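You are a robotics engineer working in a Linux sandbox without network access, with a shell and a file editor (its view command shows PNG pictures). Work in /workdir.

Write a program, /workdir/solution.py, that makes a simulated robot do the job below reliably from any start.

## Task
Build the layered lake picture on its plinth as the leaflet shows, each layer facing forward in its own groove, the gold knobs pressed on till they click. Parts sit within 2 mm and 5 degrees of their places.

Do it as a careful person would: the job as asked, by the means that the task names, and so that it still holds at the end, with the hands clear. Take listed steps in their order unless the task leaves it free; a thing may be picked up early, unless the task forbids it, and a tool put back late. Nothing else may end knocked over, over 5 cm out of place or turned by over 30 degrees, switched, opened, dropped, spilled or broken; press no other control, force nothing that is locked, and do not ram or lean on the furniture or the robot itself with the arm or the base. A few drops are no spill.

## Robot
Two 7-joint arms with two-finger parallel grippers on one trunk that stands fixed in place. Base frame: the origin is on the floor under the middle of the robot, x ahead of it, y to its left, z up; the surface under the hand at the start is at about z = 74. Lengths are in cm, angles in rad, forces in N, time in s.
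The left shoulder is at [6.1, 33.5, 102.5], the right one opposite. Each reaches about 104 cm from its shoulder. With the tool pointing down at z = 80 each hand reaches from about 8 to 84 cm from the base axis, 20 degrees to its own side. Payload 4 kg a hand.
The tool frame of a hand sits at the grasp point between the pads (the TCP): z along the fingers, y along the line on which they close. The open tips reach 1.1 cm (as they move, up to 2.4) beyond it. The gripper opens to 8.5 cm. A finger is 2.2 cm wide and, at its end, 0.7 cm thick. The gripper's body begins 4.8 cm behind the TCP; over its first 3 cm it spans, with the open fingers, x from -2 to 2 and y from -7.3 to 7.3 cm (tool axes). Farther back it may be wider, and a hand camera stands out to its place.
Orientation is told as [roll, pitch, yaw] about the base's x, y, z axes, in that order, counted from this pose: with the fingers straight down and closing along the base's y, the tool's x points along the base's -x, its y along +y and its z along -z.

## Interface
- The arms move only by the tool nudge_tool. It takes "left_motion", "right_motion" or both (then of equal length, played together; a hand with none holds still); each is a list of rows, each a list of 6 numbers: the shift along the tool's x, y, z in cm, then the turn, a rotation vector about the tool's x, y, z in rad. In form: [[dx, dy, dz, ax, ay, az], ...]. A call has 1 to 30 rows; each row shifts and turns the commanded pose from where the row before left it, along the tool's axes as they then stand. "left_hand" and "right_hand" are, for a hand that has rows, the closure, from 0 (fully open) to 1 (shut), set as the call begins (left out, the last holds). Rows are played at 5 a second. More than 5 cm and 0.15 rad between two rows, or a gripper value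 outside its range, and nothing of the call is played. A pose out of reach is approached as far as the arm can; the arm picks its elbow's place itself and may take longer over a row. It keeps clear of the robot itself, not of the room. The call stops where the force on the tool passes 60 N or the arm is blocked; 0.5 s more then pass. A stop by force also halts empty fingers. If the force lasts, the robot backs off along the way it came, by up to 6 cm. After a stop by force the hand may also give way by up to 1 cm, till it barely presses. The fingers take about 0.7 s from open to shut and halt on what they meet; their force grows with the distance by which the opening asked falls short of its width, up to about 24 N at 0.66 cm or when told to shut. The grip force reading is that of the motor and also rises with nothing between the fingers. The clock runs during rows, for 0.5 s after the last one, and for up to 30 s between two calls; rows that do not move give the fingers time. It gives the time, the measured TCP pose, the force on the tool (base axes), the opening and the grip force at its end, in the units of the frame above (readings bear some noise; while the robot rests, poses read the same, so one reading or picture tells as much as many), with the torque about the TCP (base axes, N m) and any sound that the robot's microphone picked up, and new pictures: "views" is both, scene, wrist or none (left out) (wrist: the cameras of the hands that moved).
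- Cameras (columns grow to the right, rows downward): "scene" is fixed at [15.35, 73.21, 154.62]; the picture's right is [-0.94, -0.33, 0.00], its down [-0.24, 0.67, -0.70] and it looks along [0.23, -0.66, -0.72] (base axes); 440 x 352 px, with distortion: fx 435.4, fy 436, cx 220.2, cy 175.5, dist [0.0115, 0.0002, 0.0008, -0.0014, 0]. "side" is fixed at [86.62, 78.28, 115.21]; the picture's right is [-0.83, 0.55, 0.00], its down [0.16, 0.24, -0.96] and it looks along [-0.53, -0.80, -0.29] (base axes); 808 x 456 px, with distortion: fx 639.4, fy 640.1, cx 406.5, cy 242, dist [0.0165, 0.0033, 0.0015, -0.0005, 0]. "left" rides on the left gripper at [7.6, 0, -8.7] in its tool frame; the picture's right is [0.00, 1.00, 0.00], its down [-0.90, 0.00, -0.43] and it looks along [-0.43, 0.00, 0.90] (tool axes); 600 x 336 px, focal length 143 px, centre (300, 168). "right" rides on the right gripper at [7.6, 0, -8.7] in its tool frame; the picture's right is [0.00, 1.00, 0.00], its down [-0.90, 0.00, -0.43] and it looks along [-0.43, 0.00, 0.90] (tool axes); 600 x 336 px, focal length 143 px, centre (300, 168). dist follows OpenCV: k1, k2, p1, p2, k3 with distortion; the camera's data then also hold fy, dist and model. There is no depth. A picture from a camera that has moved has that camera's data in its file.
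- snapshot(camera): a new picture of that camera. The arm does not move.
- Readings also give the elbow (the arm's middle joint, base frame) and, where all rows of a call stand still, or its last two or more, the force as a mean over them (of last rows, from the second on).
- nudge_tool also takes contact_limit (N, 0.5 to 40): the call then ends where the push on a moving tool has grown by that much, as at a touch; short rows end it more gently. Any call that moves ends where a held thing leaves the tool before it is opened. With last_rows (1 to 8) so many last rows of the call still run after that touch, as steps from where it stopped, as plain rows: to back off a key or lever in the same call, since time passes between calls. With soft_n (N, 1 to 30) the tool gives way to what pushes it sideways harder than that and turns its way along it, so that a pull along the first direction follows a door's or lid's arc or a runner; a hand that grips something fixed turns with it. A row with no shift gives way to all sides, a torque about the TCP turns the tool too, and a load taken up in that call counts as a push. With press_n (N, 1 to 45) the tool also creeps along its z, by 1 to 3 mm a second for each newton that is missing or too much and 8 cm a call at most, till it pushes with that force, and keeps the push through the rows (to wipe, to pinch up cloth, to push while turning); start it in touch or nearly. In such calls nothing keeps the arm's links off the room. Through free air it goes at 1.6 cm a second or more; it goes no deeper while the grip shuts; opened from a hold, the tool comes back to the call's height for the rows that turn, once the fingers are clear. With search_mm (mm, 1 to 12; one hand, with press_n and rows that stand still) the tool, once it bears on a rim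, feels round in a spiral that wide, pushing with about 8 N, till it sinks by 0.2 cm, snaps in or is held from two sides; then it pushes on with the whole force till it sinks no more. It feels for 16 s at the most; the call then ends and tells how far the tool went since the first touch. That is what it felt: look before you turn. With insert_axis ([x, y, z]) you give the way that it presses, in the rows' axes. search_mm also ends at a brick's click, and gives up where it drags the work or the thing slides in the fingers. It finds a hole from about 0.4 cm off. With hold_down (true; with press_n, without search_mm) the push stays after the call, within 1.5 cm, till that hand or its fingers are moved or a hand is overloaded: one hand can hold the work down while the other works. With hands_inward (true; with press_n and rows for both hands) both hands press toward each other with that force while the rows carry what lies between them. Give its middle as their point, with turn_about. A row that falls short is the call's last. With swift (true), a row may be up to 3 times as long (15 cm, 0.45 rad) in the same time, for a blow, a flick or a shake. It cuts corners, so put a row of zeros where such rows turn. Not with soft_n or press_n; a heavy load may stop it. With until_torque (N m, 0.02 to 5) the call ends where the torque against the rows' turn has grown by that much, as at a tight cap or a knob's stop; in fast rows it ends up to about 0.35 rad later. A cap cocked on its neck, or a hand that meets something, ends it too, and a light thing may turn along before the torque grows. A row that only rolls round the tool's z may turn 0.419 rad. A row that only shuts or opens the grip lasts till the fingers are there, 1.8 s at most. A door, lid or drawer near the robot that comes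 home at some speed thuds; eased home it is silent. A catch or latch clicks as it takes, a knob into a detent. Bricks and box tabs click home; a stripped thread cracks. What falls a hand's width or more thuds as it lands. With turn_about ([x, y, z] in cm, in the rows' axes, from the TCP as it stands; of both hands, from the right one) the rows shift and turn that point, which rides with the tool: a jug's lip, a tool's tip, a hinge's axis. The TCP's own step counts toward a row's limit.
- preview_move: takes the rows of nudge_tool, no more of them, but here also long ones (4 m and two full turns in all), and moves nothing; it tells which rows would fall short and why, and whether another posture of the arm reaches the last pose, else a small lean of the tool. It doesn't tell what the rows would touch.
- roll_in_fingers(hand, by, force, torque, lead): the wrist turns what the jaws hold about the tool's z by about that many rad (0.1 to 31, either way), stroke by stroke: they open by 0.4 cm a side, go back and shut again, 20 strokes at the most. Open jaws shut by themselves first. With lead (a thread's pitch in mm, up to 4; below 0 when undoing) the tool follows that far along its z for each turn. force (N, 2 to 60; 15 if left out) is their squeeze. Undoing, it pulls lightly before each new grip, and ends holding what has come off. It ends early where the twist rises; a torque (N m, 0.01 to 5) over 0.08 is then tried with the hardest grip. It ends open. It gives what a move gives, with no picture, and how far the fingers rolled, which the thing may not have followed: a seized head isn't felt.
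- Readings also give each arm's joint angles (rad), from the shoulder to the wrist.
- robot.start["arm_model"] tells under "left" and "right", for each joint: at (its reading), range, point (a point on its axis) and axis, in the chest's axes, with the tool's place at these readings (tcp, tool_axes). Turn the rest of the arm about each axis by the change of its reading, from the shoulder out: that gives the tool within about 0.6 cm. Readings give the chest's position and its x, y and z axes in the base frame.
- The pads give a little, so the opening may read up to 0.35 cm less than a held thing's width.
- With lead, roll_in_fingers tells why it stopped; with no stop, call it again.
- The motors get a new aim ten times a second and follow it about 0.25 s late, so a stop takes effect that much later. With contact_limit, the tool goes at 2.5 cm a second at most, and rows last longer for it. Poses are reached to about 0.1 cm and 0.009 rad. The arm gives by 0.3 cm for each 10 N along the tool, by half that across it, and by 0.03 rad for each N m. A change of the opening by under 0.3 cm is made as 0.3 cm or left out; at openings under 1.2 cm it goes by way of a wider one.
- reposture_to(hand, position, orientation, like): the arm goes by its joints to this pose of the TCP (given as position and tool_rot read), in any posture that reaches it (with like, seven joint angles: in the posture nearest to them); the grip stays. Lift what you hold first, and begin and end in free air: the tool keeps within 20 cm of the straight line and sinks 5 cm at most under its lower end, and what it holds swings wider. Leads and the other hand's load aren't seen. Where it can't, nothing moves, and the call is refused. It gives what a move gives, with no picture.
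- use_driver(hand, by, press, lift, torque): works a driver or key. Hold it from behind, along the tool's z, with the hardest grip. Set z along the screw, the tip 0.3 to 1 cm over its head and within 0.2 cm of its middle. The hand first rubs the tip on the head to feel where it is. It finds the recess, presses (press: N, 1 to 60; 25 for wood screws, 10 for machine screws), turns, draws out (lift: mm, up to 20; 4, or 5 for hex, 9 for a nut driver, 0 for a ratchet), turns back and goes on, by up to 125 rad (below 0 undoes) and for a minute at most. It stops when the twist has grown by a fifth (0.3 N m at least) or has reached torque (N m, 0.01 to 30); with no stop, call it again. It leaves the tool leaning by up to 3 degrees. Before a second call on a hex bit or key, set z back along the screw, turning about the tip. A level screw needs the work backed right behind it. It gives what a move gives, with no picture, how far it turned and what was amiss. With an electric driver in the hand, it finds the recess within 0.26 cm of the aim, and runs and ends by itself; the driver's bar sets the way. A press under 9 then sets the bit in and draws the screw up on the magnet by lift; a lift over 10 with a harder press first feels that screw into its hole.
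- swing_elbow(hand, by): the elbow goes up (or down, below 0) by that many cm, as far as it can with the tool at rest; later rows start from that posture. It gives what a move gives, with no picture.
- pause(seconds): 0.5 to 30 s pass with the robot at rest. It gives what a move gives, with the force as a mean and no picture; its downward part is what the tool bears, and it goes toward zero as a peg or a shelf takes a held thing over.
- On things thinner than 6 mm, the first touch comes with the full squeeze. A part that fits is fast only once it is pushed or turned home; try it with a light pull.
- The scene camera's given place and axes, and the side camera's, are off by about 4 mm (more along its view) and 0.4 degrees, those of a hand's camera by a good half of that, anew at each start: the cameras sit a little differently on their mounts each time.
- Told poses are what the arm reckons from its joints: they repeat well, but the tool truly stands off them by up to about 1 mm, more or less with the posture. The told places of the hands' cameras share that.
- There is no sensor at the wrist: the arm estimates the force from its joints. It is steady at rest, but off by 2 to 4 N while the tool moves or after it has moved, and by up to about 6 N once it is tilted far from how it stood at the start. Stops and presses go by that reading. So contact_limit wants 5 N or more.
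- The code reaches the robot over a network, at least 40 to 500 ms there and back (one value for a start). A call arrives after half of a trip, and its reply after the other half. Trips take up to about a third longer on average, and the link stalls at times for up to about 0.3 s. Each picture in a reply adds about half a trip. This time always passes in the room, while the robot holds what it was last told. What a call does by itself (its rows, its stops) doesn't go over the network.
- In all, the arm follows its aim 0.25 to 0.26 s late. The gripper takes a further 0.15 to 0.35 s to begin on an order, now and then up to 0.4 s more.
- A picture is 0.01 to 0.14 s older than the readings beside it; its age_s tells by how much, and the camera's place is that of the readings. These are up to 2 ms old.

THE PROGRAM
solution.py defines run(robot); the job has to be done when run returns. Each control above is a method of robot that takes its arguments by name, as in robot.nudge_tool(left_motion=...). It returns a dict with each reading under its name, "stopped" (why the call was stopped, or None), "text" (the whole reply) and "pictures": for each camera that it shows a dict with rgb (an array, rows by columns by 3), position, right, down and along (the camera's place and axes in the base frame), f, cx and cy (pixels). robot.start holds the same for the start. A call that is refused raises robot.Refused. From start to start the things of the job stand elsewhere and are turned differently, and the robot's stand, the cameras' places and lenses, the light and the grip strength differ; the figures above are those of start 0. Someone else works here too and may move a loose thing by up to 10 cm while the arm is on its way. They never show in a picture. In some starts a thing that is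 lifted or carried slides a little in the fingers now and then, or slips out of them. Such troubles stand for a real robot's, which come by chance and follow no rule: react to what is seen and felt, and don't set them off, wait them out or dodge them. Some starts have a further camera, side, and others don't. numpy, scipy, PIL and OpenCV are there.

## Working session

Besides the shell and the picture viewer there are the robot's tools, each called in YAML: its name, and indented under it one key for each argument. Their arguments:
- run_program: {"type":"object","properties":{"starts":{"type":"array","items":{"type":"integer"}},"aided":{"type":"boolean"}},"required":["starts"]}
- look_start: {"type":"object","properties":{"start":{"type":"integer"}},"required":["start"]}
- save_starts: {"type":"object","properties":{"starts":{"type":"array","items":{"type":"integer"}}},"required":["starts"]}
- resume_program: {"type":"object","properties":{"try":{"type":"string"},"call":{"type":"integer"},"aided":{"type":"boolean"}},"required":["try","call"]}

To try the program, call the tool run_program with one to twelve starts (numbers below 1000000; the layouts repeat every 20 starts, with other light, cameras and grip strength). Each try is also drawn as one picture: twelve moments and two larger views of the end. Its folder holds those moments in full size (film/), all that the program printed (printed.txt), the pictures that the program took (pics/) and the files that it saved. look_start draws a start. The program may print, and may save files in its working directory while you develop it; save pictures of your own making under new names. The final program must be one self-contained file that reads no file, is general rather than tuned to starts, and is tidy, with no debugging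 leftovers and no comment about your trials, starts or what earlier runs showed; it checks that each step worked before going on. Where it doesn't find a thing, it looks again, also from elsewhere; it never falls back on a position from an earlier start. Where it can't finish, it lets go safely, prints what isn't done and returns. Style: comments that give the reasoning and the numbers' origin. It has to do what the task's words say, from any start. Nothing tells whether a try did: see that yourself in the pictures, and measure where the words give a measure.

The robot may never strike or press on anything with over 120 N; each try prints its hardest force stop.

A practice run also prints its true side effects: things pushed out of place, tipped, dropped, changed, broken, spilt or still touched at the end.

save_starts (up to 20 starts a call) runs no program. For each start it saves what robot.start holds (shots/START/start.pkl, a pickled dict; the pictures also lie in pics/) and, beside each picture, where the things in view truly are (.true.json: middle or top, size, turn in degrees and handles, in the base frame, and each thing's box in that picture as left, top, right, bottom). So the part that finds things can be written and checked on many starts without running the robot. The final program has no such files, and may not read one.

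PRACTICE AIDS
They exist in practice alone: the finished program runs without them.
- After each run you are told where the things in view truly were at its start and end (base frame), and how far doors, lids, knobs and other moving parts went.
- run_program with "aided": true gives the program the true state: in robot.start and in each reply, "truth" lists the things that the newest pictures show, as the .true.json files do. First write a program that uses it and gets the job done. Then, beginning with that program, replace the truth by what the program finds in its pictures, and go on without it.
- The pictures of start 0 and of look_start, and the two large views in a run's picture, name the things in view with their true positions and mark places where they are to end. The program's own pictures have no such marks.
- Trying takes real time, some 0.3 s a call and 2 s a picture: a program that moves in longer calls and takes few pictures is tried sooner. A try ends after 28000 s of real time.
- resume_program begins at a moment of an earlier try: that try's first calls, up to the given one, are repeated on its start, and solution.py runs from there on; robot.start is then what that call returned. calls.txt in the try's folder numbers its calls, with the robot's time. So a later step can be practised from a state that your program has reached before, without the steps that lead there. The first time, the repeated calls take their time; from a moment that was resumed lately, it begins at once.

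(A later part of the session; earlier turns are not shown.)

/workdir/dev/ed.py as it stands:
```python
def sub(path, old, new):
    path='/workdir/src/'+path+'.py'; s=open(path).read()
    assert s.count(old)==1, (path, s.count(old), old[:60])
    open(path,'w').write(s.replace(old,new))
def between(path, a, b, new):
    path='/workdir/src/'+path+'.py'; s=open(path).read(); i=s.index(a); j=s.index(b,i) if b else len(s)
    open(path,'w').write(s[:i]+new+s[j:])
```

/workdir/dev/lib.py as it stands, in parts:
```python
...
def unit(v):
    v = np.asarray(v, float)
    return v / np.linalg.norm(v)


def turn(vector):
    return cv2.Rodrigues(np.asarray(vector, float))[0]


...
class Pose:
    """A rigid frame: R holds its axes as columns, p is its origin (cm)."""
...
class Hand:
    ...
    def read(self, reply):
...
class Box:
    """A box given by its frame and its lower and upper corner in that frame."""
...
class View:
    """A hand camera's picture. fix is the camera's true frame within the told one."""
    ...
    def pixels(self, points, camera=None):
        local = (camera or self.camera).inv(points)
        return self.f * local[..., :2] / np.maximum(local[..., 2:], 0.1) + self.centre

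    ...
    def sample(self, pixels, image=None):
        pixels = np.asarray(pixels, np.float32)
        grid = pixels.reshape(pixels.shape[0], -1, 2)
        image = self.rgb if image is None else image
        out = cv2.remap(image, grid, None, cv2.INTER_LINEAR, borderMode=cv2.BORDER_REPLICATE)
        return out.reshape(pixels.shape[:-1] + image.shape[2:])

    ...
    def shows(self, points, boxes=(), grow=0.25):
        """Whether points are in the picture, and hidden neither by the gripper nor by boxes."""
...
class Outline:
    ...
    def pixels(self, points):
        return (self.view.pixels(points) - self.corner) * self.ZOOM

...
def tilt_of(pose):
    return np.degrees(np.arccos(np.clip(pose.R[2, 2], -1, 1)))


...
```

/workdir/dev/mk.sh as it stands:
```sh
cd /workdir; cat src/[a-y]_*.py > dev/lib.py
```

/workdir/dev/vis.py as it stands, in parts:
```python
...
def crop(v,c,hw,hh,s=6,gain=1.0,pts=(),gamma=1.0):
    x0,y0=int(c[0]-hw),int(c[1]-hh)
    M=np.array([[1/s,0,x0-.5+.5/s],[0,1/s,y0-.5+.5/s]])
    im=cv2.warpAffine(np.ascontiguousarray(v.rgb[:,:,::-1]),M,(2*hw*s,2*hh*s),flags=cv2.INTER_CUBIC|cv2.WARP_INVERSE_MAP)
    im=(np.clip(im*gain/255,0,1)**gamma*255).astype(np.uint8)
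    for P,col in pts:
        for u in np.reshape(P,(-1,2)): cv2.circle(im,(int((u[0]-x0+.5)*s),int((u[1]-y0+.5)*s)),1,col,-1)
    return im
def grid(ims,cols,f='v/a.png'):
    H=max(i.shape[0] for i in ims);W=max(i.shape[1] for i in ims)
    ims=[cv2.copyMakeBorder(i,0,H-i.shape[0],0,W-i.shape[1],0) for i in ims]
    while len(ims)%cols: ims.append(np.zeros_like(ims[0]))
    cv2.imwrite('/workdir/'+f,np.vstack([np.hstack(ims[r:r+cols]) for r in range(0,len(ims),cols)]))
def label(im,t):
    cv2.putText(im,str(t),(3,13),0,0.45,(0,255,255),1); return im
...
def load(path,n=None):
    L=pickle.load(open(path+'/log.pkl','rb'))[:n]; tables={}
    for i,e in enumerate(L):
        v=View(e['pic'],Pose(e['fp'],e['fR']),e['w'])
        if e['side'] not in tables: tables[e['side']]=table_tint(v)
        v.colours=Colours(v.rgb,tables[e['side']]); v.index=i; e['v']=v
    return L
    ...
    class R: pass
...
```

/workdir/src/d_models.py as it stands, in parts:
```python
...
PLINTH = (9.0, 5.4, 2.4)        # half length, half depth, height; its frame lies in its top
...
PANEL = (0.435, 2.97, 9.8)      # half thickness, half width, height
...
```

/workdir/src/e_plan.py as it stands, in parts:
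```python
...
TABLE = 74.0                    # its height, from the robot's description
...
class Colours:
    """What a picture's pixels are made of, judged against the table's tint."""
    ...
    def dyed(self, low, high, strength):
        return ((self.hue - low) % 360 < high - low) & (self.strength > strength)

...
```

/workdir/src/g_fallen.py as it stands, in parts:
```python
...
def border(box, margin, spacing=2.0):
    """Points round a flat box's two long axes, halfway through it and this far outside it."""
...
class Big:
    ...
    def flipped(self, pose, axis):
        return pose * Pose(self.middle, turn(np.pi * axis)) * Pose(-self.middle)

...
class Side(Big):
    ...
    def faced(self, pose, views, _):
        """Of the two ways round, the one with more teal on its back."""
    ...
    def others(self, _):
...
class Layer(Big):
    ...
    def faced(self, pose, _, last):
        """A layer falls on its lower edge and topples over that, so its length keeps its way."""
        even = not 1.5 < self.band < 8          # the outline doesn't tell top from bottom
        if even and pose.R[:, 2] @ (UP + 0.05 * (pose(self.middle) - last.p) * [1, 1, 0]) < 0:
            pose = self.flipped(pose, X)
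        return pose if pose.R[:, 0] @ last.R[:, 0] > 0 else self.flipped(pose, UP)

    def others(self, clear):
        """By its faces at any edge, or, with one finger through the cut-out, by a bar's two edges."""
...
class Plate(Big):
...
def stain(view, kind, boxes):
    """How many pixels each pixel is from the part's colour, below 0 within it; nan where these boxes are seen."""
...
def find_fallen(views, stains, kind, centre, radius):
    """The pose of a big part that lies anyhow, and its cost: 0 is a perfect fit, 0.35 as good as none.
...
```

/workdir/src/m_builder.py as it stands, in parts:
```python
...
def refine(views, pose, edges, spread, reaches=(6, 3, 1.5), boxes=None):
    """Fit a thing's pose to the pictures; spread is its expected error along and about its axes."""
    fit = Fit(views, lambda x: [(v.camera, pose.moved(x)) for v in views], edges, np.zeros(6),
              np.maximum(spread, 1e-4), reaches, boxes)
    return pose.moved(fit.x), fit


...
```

```bash
cd /workdir; sh dev/mk.sh; cat dev/vis.py; cat dev/t67.py | head -30; python3 - <<'EOF'
import pickle
for f in ('drops','drops2'):
    D=pickle.load(open('dev/%s.pkl'%f,'rb')); print(f,[(k,v[0],len(v[1])) for k,v in D.items()]); print(list(list(D.values())[0][3]))
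EOF
```

```text
exec(open('/workdir/dev/lib.py').read())
def note(*a): pass
import pickle,glob,json,sys,time
np.set_printoptions(suppress=True,precision=2,linewidth=220)
def truth(e,name): return [t for t in e['truth'] if t['name']==name]
def crop(v,c,hw,hh,s=6,gain=1.0,pts=(),gamma=1.0):
    x0,y0=int(c[0]-hw),int(c[1]-hh)
    M=np.array([[1/s,0,x0-.5+.5/s],[0,1/s,y0-.5+.5/s]])
    im=cv2.warpAffine(np.ascontiguousarray(v.rgb[:,:,::-1]),M,(2*hw*s,2*hh*s),flags=cv2.INTER_CUBIC|cv2.WARP_INVERSE_MAP)
    im=(np.clip(im*gain/255,0,1)**gamma*255).astype(np.uint8)
    for P,col in pts:
        for u in np.reshape(P,(-1,2)): cv2.circle(im,(int((u[0]-x0+.5)*s),int((u[1]-y0+.5)*s)),1,col,-1)
    return im
def grid(ims,cols,f='v/a.png'):
    H=max(i.shape[0] for i in ims);W=max(i.shape[1] for i in ims)
    ims=[cv2.copyMakeBorder(i,0,H-i.shape[0],0,W-i.shape[1],0) for i in ims]
    while len(ims)%cols: ims.append(np.zeros_like(ims[0]))
    cv2.imwrite('/workdir/'+f,np.vstack([np.hstack(ims[r:r+cols]) for r in range(0,len(ims),cols)]))
def label(im,t):
    cv2.putText(im,str(t),(3,13),0,0.45,(0,255,255),1); return im
def foundpts(F,i,v,part,cam=None):
    P,n,t=F.found[i]; at=v.pixels(part(P),cam); return [(at,(0,255,0)),(at+n*(t-(at*n).sum(1))[:,None],(0,0,255))]
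def load(path,n=None):
    L=pickle.load(open(path+'/log.pkl','rb'))[:n]; tables={}
    for i,e in enumerate(L):
        v=View(e['pic'],Pose(e['fp'],e['fR']),e['w'])
        if e['side'] not in tables: tables[e['side']]=table_tint(v)
        v.colours=Colours(v.rgb,tables[e['side']]); v.index=i; e['v']=v
    return L
def tpose(e,name,z=None,k=0):
    t=[t for t in e['truth'] if t['name']==name][k]; c=t['centre']
    return flat(c[0],c[1],c[2] if z is None else z,np.radians(t['yaw']))
def builder(s,nlayers=7,plate=False):
    class R: pass
    r=R(); r.start=pickle.load(open(f'/workdir/shots/{int(s)%20}/start.pkl','rb')); b=Builder(r)
    for k in (-1,1):
        slot=flat(k*SLOT[0],SLOT[1],0,np.pi*(k>0)); b.built.append((slot,*SIDE_BOX)); b.marks.append((slot,top_edges))
    for k in range(nlayers): b.built.append((Pose([0,SLOT[1]+GROOVE_PITCH*(3-k),0]),*LAYER_BOX))
    if plate: seat=Pose([0,SLOT[1],PANEL[2]+PLATE[2]]); b.built.append((seat,*PLATE_BOX)); b.marks=[(seat,fitted_plate_edges)]
    return b
def scene(s,L,k,nl=7,plate=True):
    T={}
    for e in L[:k+1]:
        for u in e['truth'] or []: T[u['name']]=u
    b=builder(s,nl,plate); P=lambda n,z: flat(*T[n]['centre'][:2],z,np.radians(T[n]['yaw']))
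    b.plinth,b.board,b.rack_board=P('picture plinth',76.4),P('picture frame board',74.8)*flat(0,0,0,np.pi/2),P('picture layer board',74.8)*flat(0,0,0,np.pi/2)
    b.leaflet_x=b.board.p[0]+16; b.T=T
    return b
exec(open('/workdir/dev/vis.py').read())
L=load('runs/025_start13'); ims=[]
for e in L[-2:]:
    v=e['v']; t=[t for t in e['truth'] if 'side' in t['name']]
    c=np.mean([x['centre'] for x in t],0)+[0,0,4.7]
    for x in t:
        P=flat(*x['centre'][:2],76.4,np.radians(x['yaw']))
        print(np.median(v.sample(v.pixels(P([[-.2,y,9.8] for y in (-2.5,-2,-1.5,1.5,2,2.5)])),v.colours.tint),0), np.median(v.sample(v.pixels(P([[.2,y,9.8] for y in (-2.5,-2,-1.5,1.5,2,2.5)])),v.colours.tint),0))
    ims.append(crop(v,v.pixels(c),60,45,5)); v.rgb=v.rgb.copy(); v.rgb[v.colours.teal]=[255,0,255]; ims.append(crop(v,v.pixels(c),60,45,5))
grid(ims,2)
drops [('0', 'boat', 4), ('0sky', 'sky', 2), ('0mt', 'mountain', 2), ('1', 'lake', 4), ('1sky', 'sky', 2), ('1mt', 'mountain', 2), ('2', 'lake', 4), ('2sky', 'sky', 2), ('2mt', 'mountain', 2), ('4', 'pines', 4), ('4sky', 'sky', 2), ('4mt', 'mountain', 2), ('6', 'boat', 4), ('6sky', 'sky', 2), ('6mt', 'mountain', 2), ('7', 'pines', 4), ('7sky', 'sky', 2), ('7mt', 'mountain', 2), ('8', 'boat', 4), ('8sky', 'sky', 2), ('8mt', 'mountain', 2), ('10', 'reeds', 4), ('10sky', 'sky', 2), ('10mt', 'mountain', 2), ('13', 'boat', 4), ('13sky', 'sky', 2), ('13mt', 'mountain', 2), ('15', 'reeds', 4), ('15sky', 'sky', 2), ('15mt', 'mountain', 2), ('18sky', 'sky', 2), ('30', 'mountain', 4), ('30sky', 'sky', 2)]
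['name', 'n', 'plinth', 'board', 'rack_board', 'rack_pose', 'rack', 'fix', 'table', 'bias']
drops2 [('0plate', 'plate', 4), ('0side', 'side', 4), ('1plate', 'plate', 4), ('2plate', 'plate', 4), ('2side', 'side', 4), ('4plate', 'plate', 4), ('4side', 'side', 4), ('7plate', 'plate', 4), ('7side', 'side', 4), ('8plate', 'plate', 4), ('8side', 'side', 4), ('13plate', 'plate', 4), ('15plate', 'plate', 4)]
['name', 'n', 'last', 'plinth', 'board', 'rack_board', 'fix', 'table', 'bias']
```

```bash
cd /workdir; cat > dev/t70.py <<'EOF'
exec(open('/workdir/dev/vis.py').read())
D=pickle.load(open('dev/drops2.pkl','rb')); ims=[]
P=lambda d: Pose(d['p'],d['R'])
for key in sys.argv[1:] or D:
    name,E,table,S=D[key]; views=[]
    for e in E:
        v=View(e['pic'],Pose(e['fp'],e['fR']),e['w']); v.colours=Colours(v.rgb,table); views.append(v)
    kind=Side() if name=='side' else Plate()
    T={ (t['name'],tuple(np.round(t['centre']))):t for e in E for t in e['truth'] if name in t['name']}
    T=[t for t in T.values()]
    t=max(T,key=lambda t:t['tilt']); t0=time.time()
    bx=S['board']['p'][0]; x,y,z=PLINTH; last=P(S['last'])
    boxes=[Box(Pose([bx+16,S['plinth']['p'][1],TABLE],turn([0,.5,0])),[0,-32,0],[30,32,32]),Box(Pose([bx-21,0,TABLE]),[-200,-200,-1],[0,200,0.5]),
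           Box(P(S['plinth']),[-x,-y,-z],[x,y,0]),Box(P(S['rack_board']),[-13,-7,0],[13,7,9.6])]
    maps=[stain(v,kind,boxes) for v in views]; t1=time.time()
    pose,c=find_fallen(views,maps,kind,last.p,18)
    pose=kind.faced(pose,views,last)
    def say(pose): return 'err %s tilt %.0f/%d yaw %.0f x %s'%(pose(kind.middle)-t['centre'],tilt_of(pose),t['tilt'],(np.degrees(pose.yaw)-t['yaw']+90)%180-90,pose.R[:,0])
    p2,fit=refine(views,pose,kind.edges,[.3]*3+[.06]*3,(3,2,1.5))
    print(key,'%.1f %.1fs cost %.2f'%(t1-t0,time.time()-t1,c),say(pose),'|',say(p2),'%.2f'%fit.share)
    for v,m in list(zip(views,maps))[1:3]:
        if len(sys.argv)>1: v.rgb=v.rgb.copy(); v.rgb[m<0]=v.rgb[m<0]*0.5+[127,0,127]; v.rgb[np.isnan(m)]*=[0.5,1,1]
        ims.append(label(crop(v,v.pixels(np.array(t['centre'])),60,45,2,pts=[(v.pixels(p2(border(kind.box,0,0.8))),(0,255,0)),(v.pixels(p2([[0,0,0]])),(0,0,255))]),key))
grid(ims[:30],6)
EOF
python3 dev/t70.py
```

```text
0plate 1.7 1.7s cost 0.00 err [ 0.14 -0.14  0.36] tilt 4/0 yaw -0 x [ 0.76  0.65 -0.01] | err [ 0.07 -0.09 -0.01] tilt 2/0 yaw 0 x [0.75 0.66 0.  ] 0.97
0side 1.5 1.6s cost 0.11 err [-0.27 -0.12 -0.75] tilt 88/90 yaw 76 x [-0.03  0.04  1.  ] | err [-0.14 -0.23 -0.67] tilt 91/90 yaw 68 x [ 0.01 -0.02  1.  ] 0.63
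1plate 1.6 2.1s cost 0.17 err [ 0.25 -0.06 -0.01] tilt 64/113 yaw -1 x [ 0.94  0.33 -0.01] | err [ 0.14 -0.11 -0.2 ] tilt 67/113 yaw -0 x [ 0.94  0.34 -0.  ] 0.88
2plate 1.7 2.1s cost 0.07 err [-0.19  0.06 -0.19] tilt 7/172 yaw -1 x [-1.   -0.02  0.  ] | err [-0.07  0.06 -0.13] tilt 7/172 yaw -0 x [-1.   -0.03  0.03] 0.93
2side 1.9 1.8s cost 0.07 err [0.12 1.76 0.23] tilt 67/90 yaw 52 x [-0.02  0.4  -0.92] | err [ 0.06  1.71 -0.04] tilt 76/90 yaw 54 x [-0.02  0.24 -0.97] 0.62
4plate 1.7 2.1s cost 0.03 err [ 0.03  0.08 -0.16] tilt 43/45 yaw 1 x [0.61 0.39 0.69] | err [ 0.06  0.1  -0.08] tilt 46/45 yaw -0 x [0.6  0.37 0.71] 0.90
4side 1.9 1.8s cost 0.13 err [-0.51  3.63  1.29] tilt 16/81 yaw 8 x [-0.11 -0.95  0.28] | err [-0.5   3.68  1.24] tilt 16/81 yaw 3 x [-0.19 -0.94  0.27] 0.29
7plate 1.6 1.8s cost 0.00 err [ 0.04  0.15 -0.02] tilt 2/0 yaw 0 x [ 1.    0.02 -0.02] | err [-0.08  0.03 -0.02] tilt 1/0 yaw 0 x [ 1.    0.02 -0.  ] 1.00
7side 1.5 1.6s cost 0.18 err [-3.42  0.78  2.25] tilt 7/90 yaw -13 x [-0.46 -0.88  0.12] | err [-3.25  0.85  2.04] tilt 3/90 yaw -5 x [-0.35 -0.94  0.04] 0.33
8plate 1.4 1.9s cost 0.00 err [0.23 0.06 0.1 ] tilt 0/0 yaw -0 x [-1.   -0.01  0.  ] | err [ 0.13 -0.   -0.  ] tilt 0/0 yaw -0 x [-1.   -0.01  0.  ] 1.00
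8side 1.3 1.5s cost 0.11 err [ -1.6  -18.06   2.17] tilt 175/90 yaw -30 x [ 0.06 -1.   -0.07] | err [ -1.36 -18.36   2.47] tilt 177/90 yaw -28 x [ 0.08 -1.   -0.04] 0.45
13plate 1.5 1.8s cost 0.00 err [-0.16  0.12  0.07] tilt 2/0 yaw -0 x [-1.   -0.08  0.  ] | err [-0.15  0.06  0.05] tilt 1/0 yaw 0 x [-1.   -0.09 -0.  ] 0.97
15plate 1.6 2.4s cost 0.03 err [-0.08 -0.14 -0.21] tilt 45/46 yaw 0 x [ 0.68 -0.19  0.71] | err [ 0.   -0.1  -0.12] tilt 47/46 yaw 0 x [ 0.66 -0.19  0.72] 0.95
```

View /workdir/v/a.png

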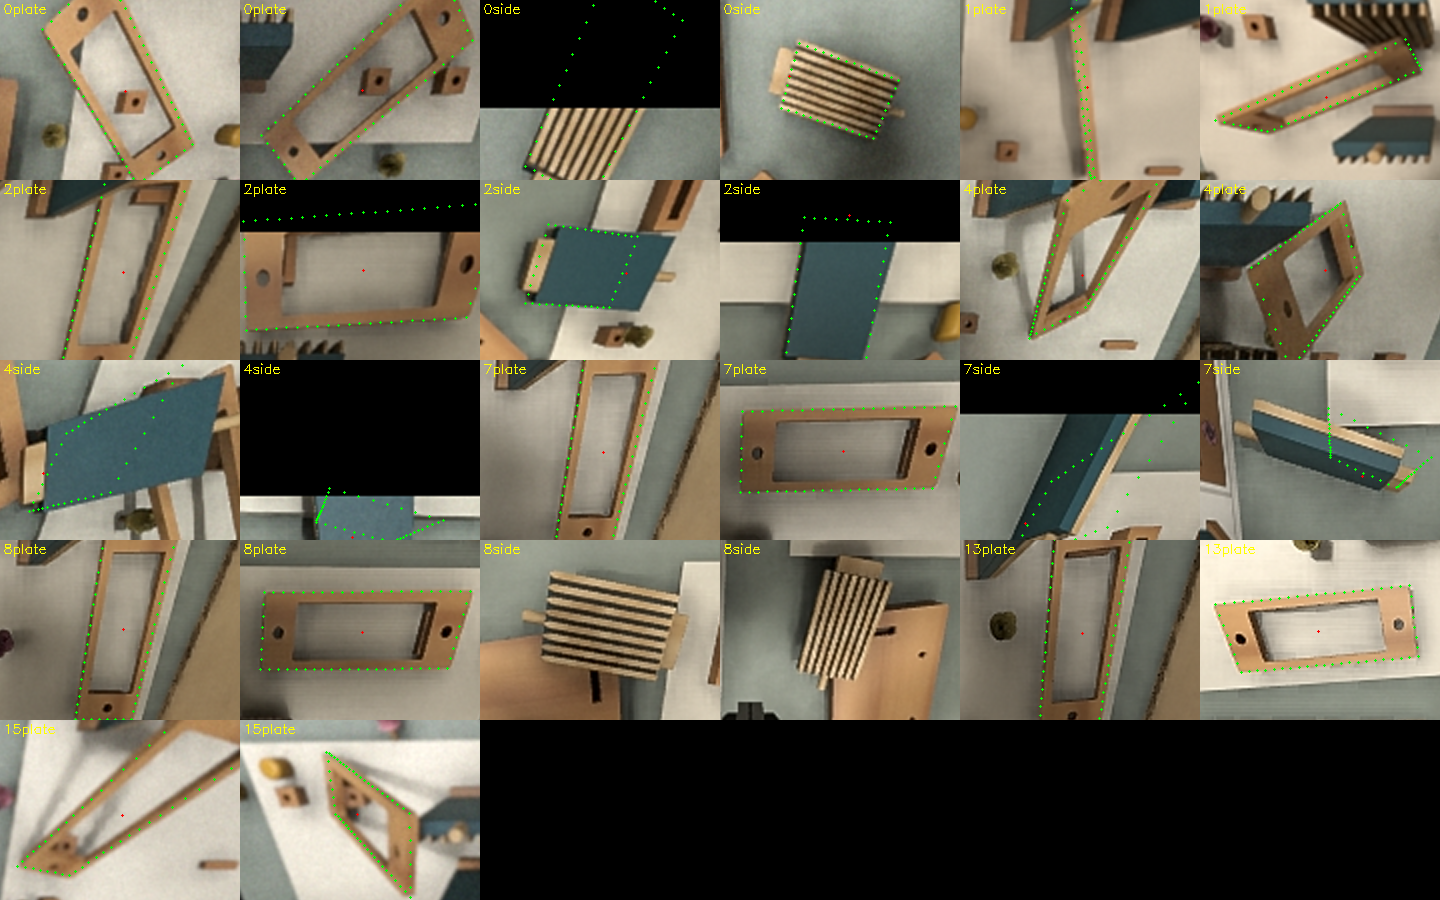

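```bash
cd /workdir; sed -i 's/list(zip(views,maps))\[1:3\]/list(zip(views,maps))[slice(0,4) if len(sys.argv)>1 else slice(1,3)]/; s/grid(ims\[:30\],6)/grid(ims[:30],4 if len(sys.argv)>1 else 6)/; s/,60,45,2,pts/,80,50,2,pts/' dev/t70.py; python3 dev/t70.py 0side 2side 4side 7side 8side >/dev/null
```

```text
(no output)
```

View /workdir/v/a.png

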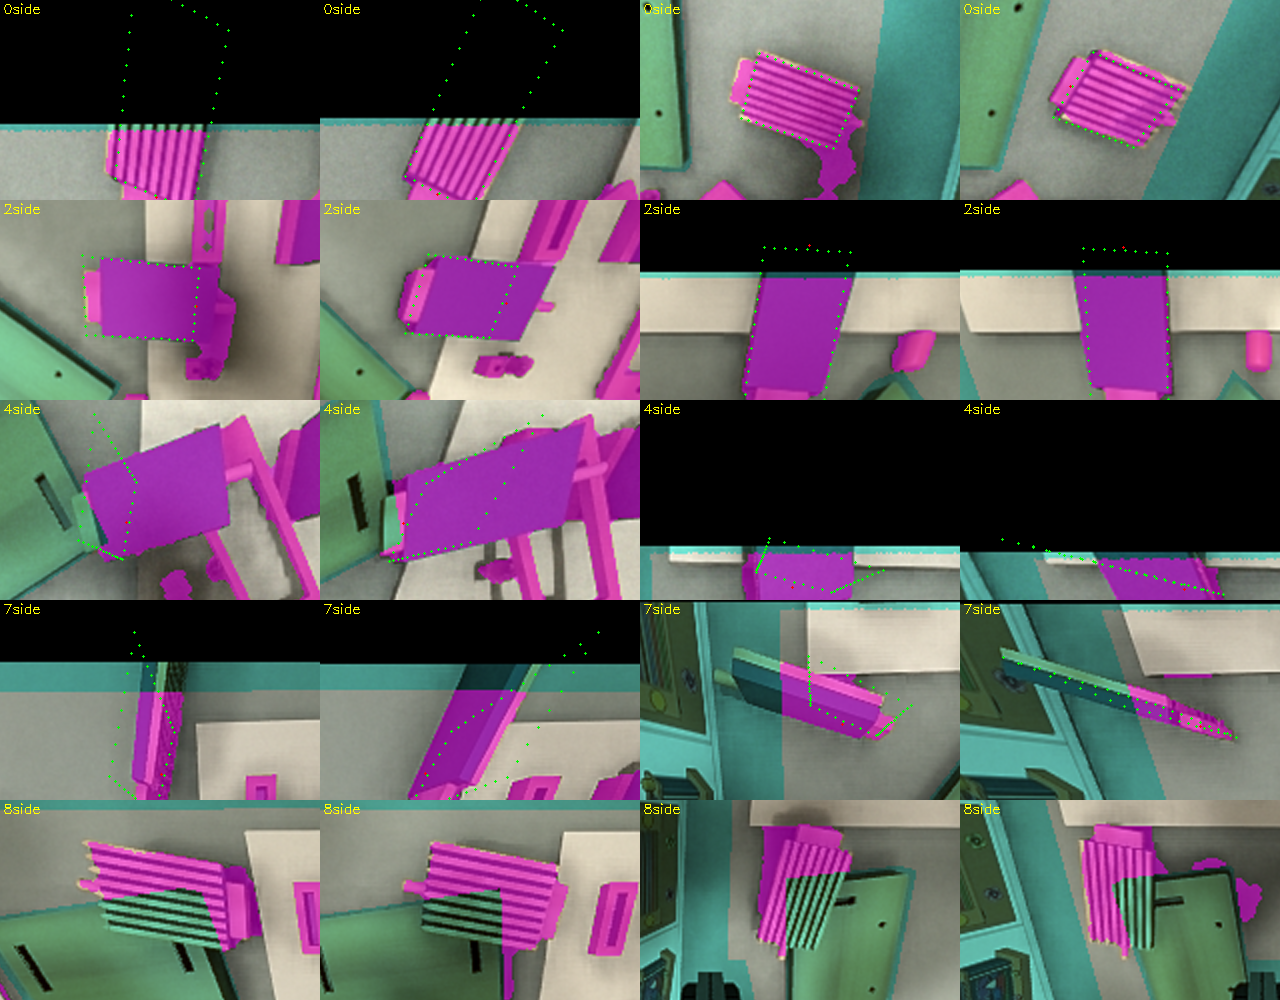

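```bash
cd /workdir; cat > /tmp/e.py <<'EOF'
exec(open('/workdir/dev/ed.py').read())
between('g_fallen','    # The tenon and the pin tell its foot','    # The pads take the panel','''    inner, outer = np.r_[border(box, -0.4), border(box, -1.8)], border(box, 0.7, 1.3)
''')
between('g_fallen','''        return ndimage.binary_closing(~colours.plain''','    def others(self, _):','''        """The teal panel, or pale ribs with dark grooves between them."""
        grooves = ndimage.grey_closing(colours.light, 5) - colours.light > 0.3
        ribbed = ndimage.binary_opening(ndimage.binary_closing(grooves, np.ones((5, 5))), np.ones((7, 7)))
        return ndimage.binary_dilation(ribbed) | colours.teal

    def faced(self, pose, views, _):
        """Of the four ways round, the one with teal on its back and the tenon's wood at its foot."""
        def share(view, points, mask):
            return view.sample(view.pixels(points), np.float32(mask)).mean() * view.shows(points).all()

        def merit(way):
            back = way([[-PANEL[0], y, z] for y in (-2, -1, 0, 1, 2) for z in (2, 4, 6, 8)])
            tenon = way([[0, y, -0.8] for y in (-1.5, -1.1, 1.1, 1.5)])
            return sum(unit(back.mean(0) - view.camera.p) @ way.R[:, 0] * (2 * share(view, back, view.colours.teal) - 1)
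                       * view.shows(back).all() + share(view, tenon, view.colours.dyed(-70, -25, 0.15)) for view in views)

        return max([pose] + [self.flipped(pose, axis) for axis in np.eye(3)], key=merit)

''')
EOF
python3 /tmp/e.py; sh dev/mk.sh; sed -i 's/Box(Pose(\[bx+16,/Box(Pose([bx+(16 if name!="side" else 20),/; s/,Box(P(S\[.plinth.\]),\[-x,-y,-z\],\[x,y,0\])//' dev/t70.py; grep -n "boxes=" -A1 dev/t70.py; python3 dev/t70.py 0side 2side 4side 7side 8side
```

```text
13:    boxes=[Box(Pose([bx+(16 if name!="side" else 20),S['plinth']['p'][1],TABLE],turn([0,.5,0])),[0,-32,0],[30,32,32]),Box(Pose([bx-21,0,TABLE]),[-200,-200,-1],[0,200,0.5]),
14-           Box(P(S['plinth']),[-x,-y,-z],[x,y,0]),Box(P(S['rack_board']),[-13,-7,0],[13,7,9.6])]
0side 1.8 1.5s cost 0.10 err [-0.28  0.01 -0.15] tilt 90/90 yaw 25 x [0.04 0.15 0.99] | err [-0.19 -0.22 -0.41] tilt 91/90 yaw 8 x [0.06 0.1  0.99] 0.55
2side 1.7 1.9s cost 0.07 err [-0.18  0.42  0.23] tilt 92/90 yaw -20 x [ 0.08  0.03 -1.  ] | err [-0.02  0.03 -0.24] tilt 95/90 yaw 32 x [ 0.02  0.08 -1.  ] 0.68
4side 1.5 1.8s cost 0.13 err [0.17 0.26 0.14] tilt 82/81 yaw 13 x [-0.   -0.14 -0.99] | err [ 0.06  0.28 -0.13] tilt 82/81 yaw -9 x [-0.07 -0.17 -0.98] 0.77
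7side 1.7 2.0s cost 0.18 err [-0.06  0.51  0.87] tilt 92/90 yaw -1 x [0.28 0.96 0.09] | err [0.21 0.44 1.45] tilt 89/90 yaw 0 x [0.26 0.97 0.02] 0.37
8side 1.8 1.7s cost 0.12 err [ 0.15 -0.69  0.07] tilt 86/90 yaw -7 x [ 0.04 -0.08  1.  ] | err [ 0.27 -0.34 -0.6 ] tilt 87/90 yaw 22 x [ 0.08 -0.06  0.99] 0.49
```

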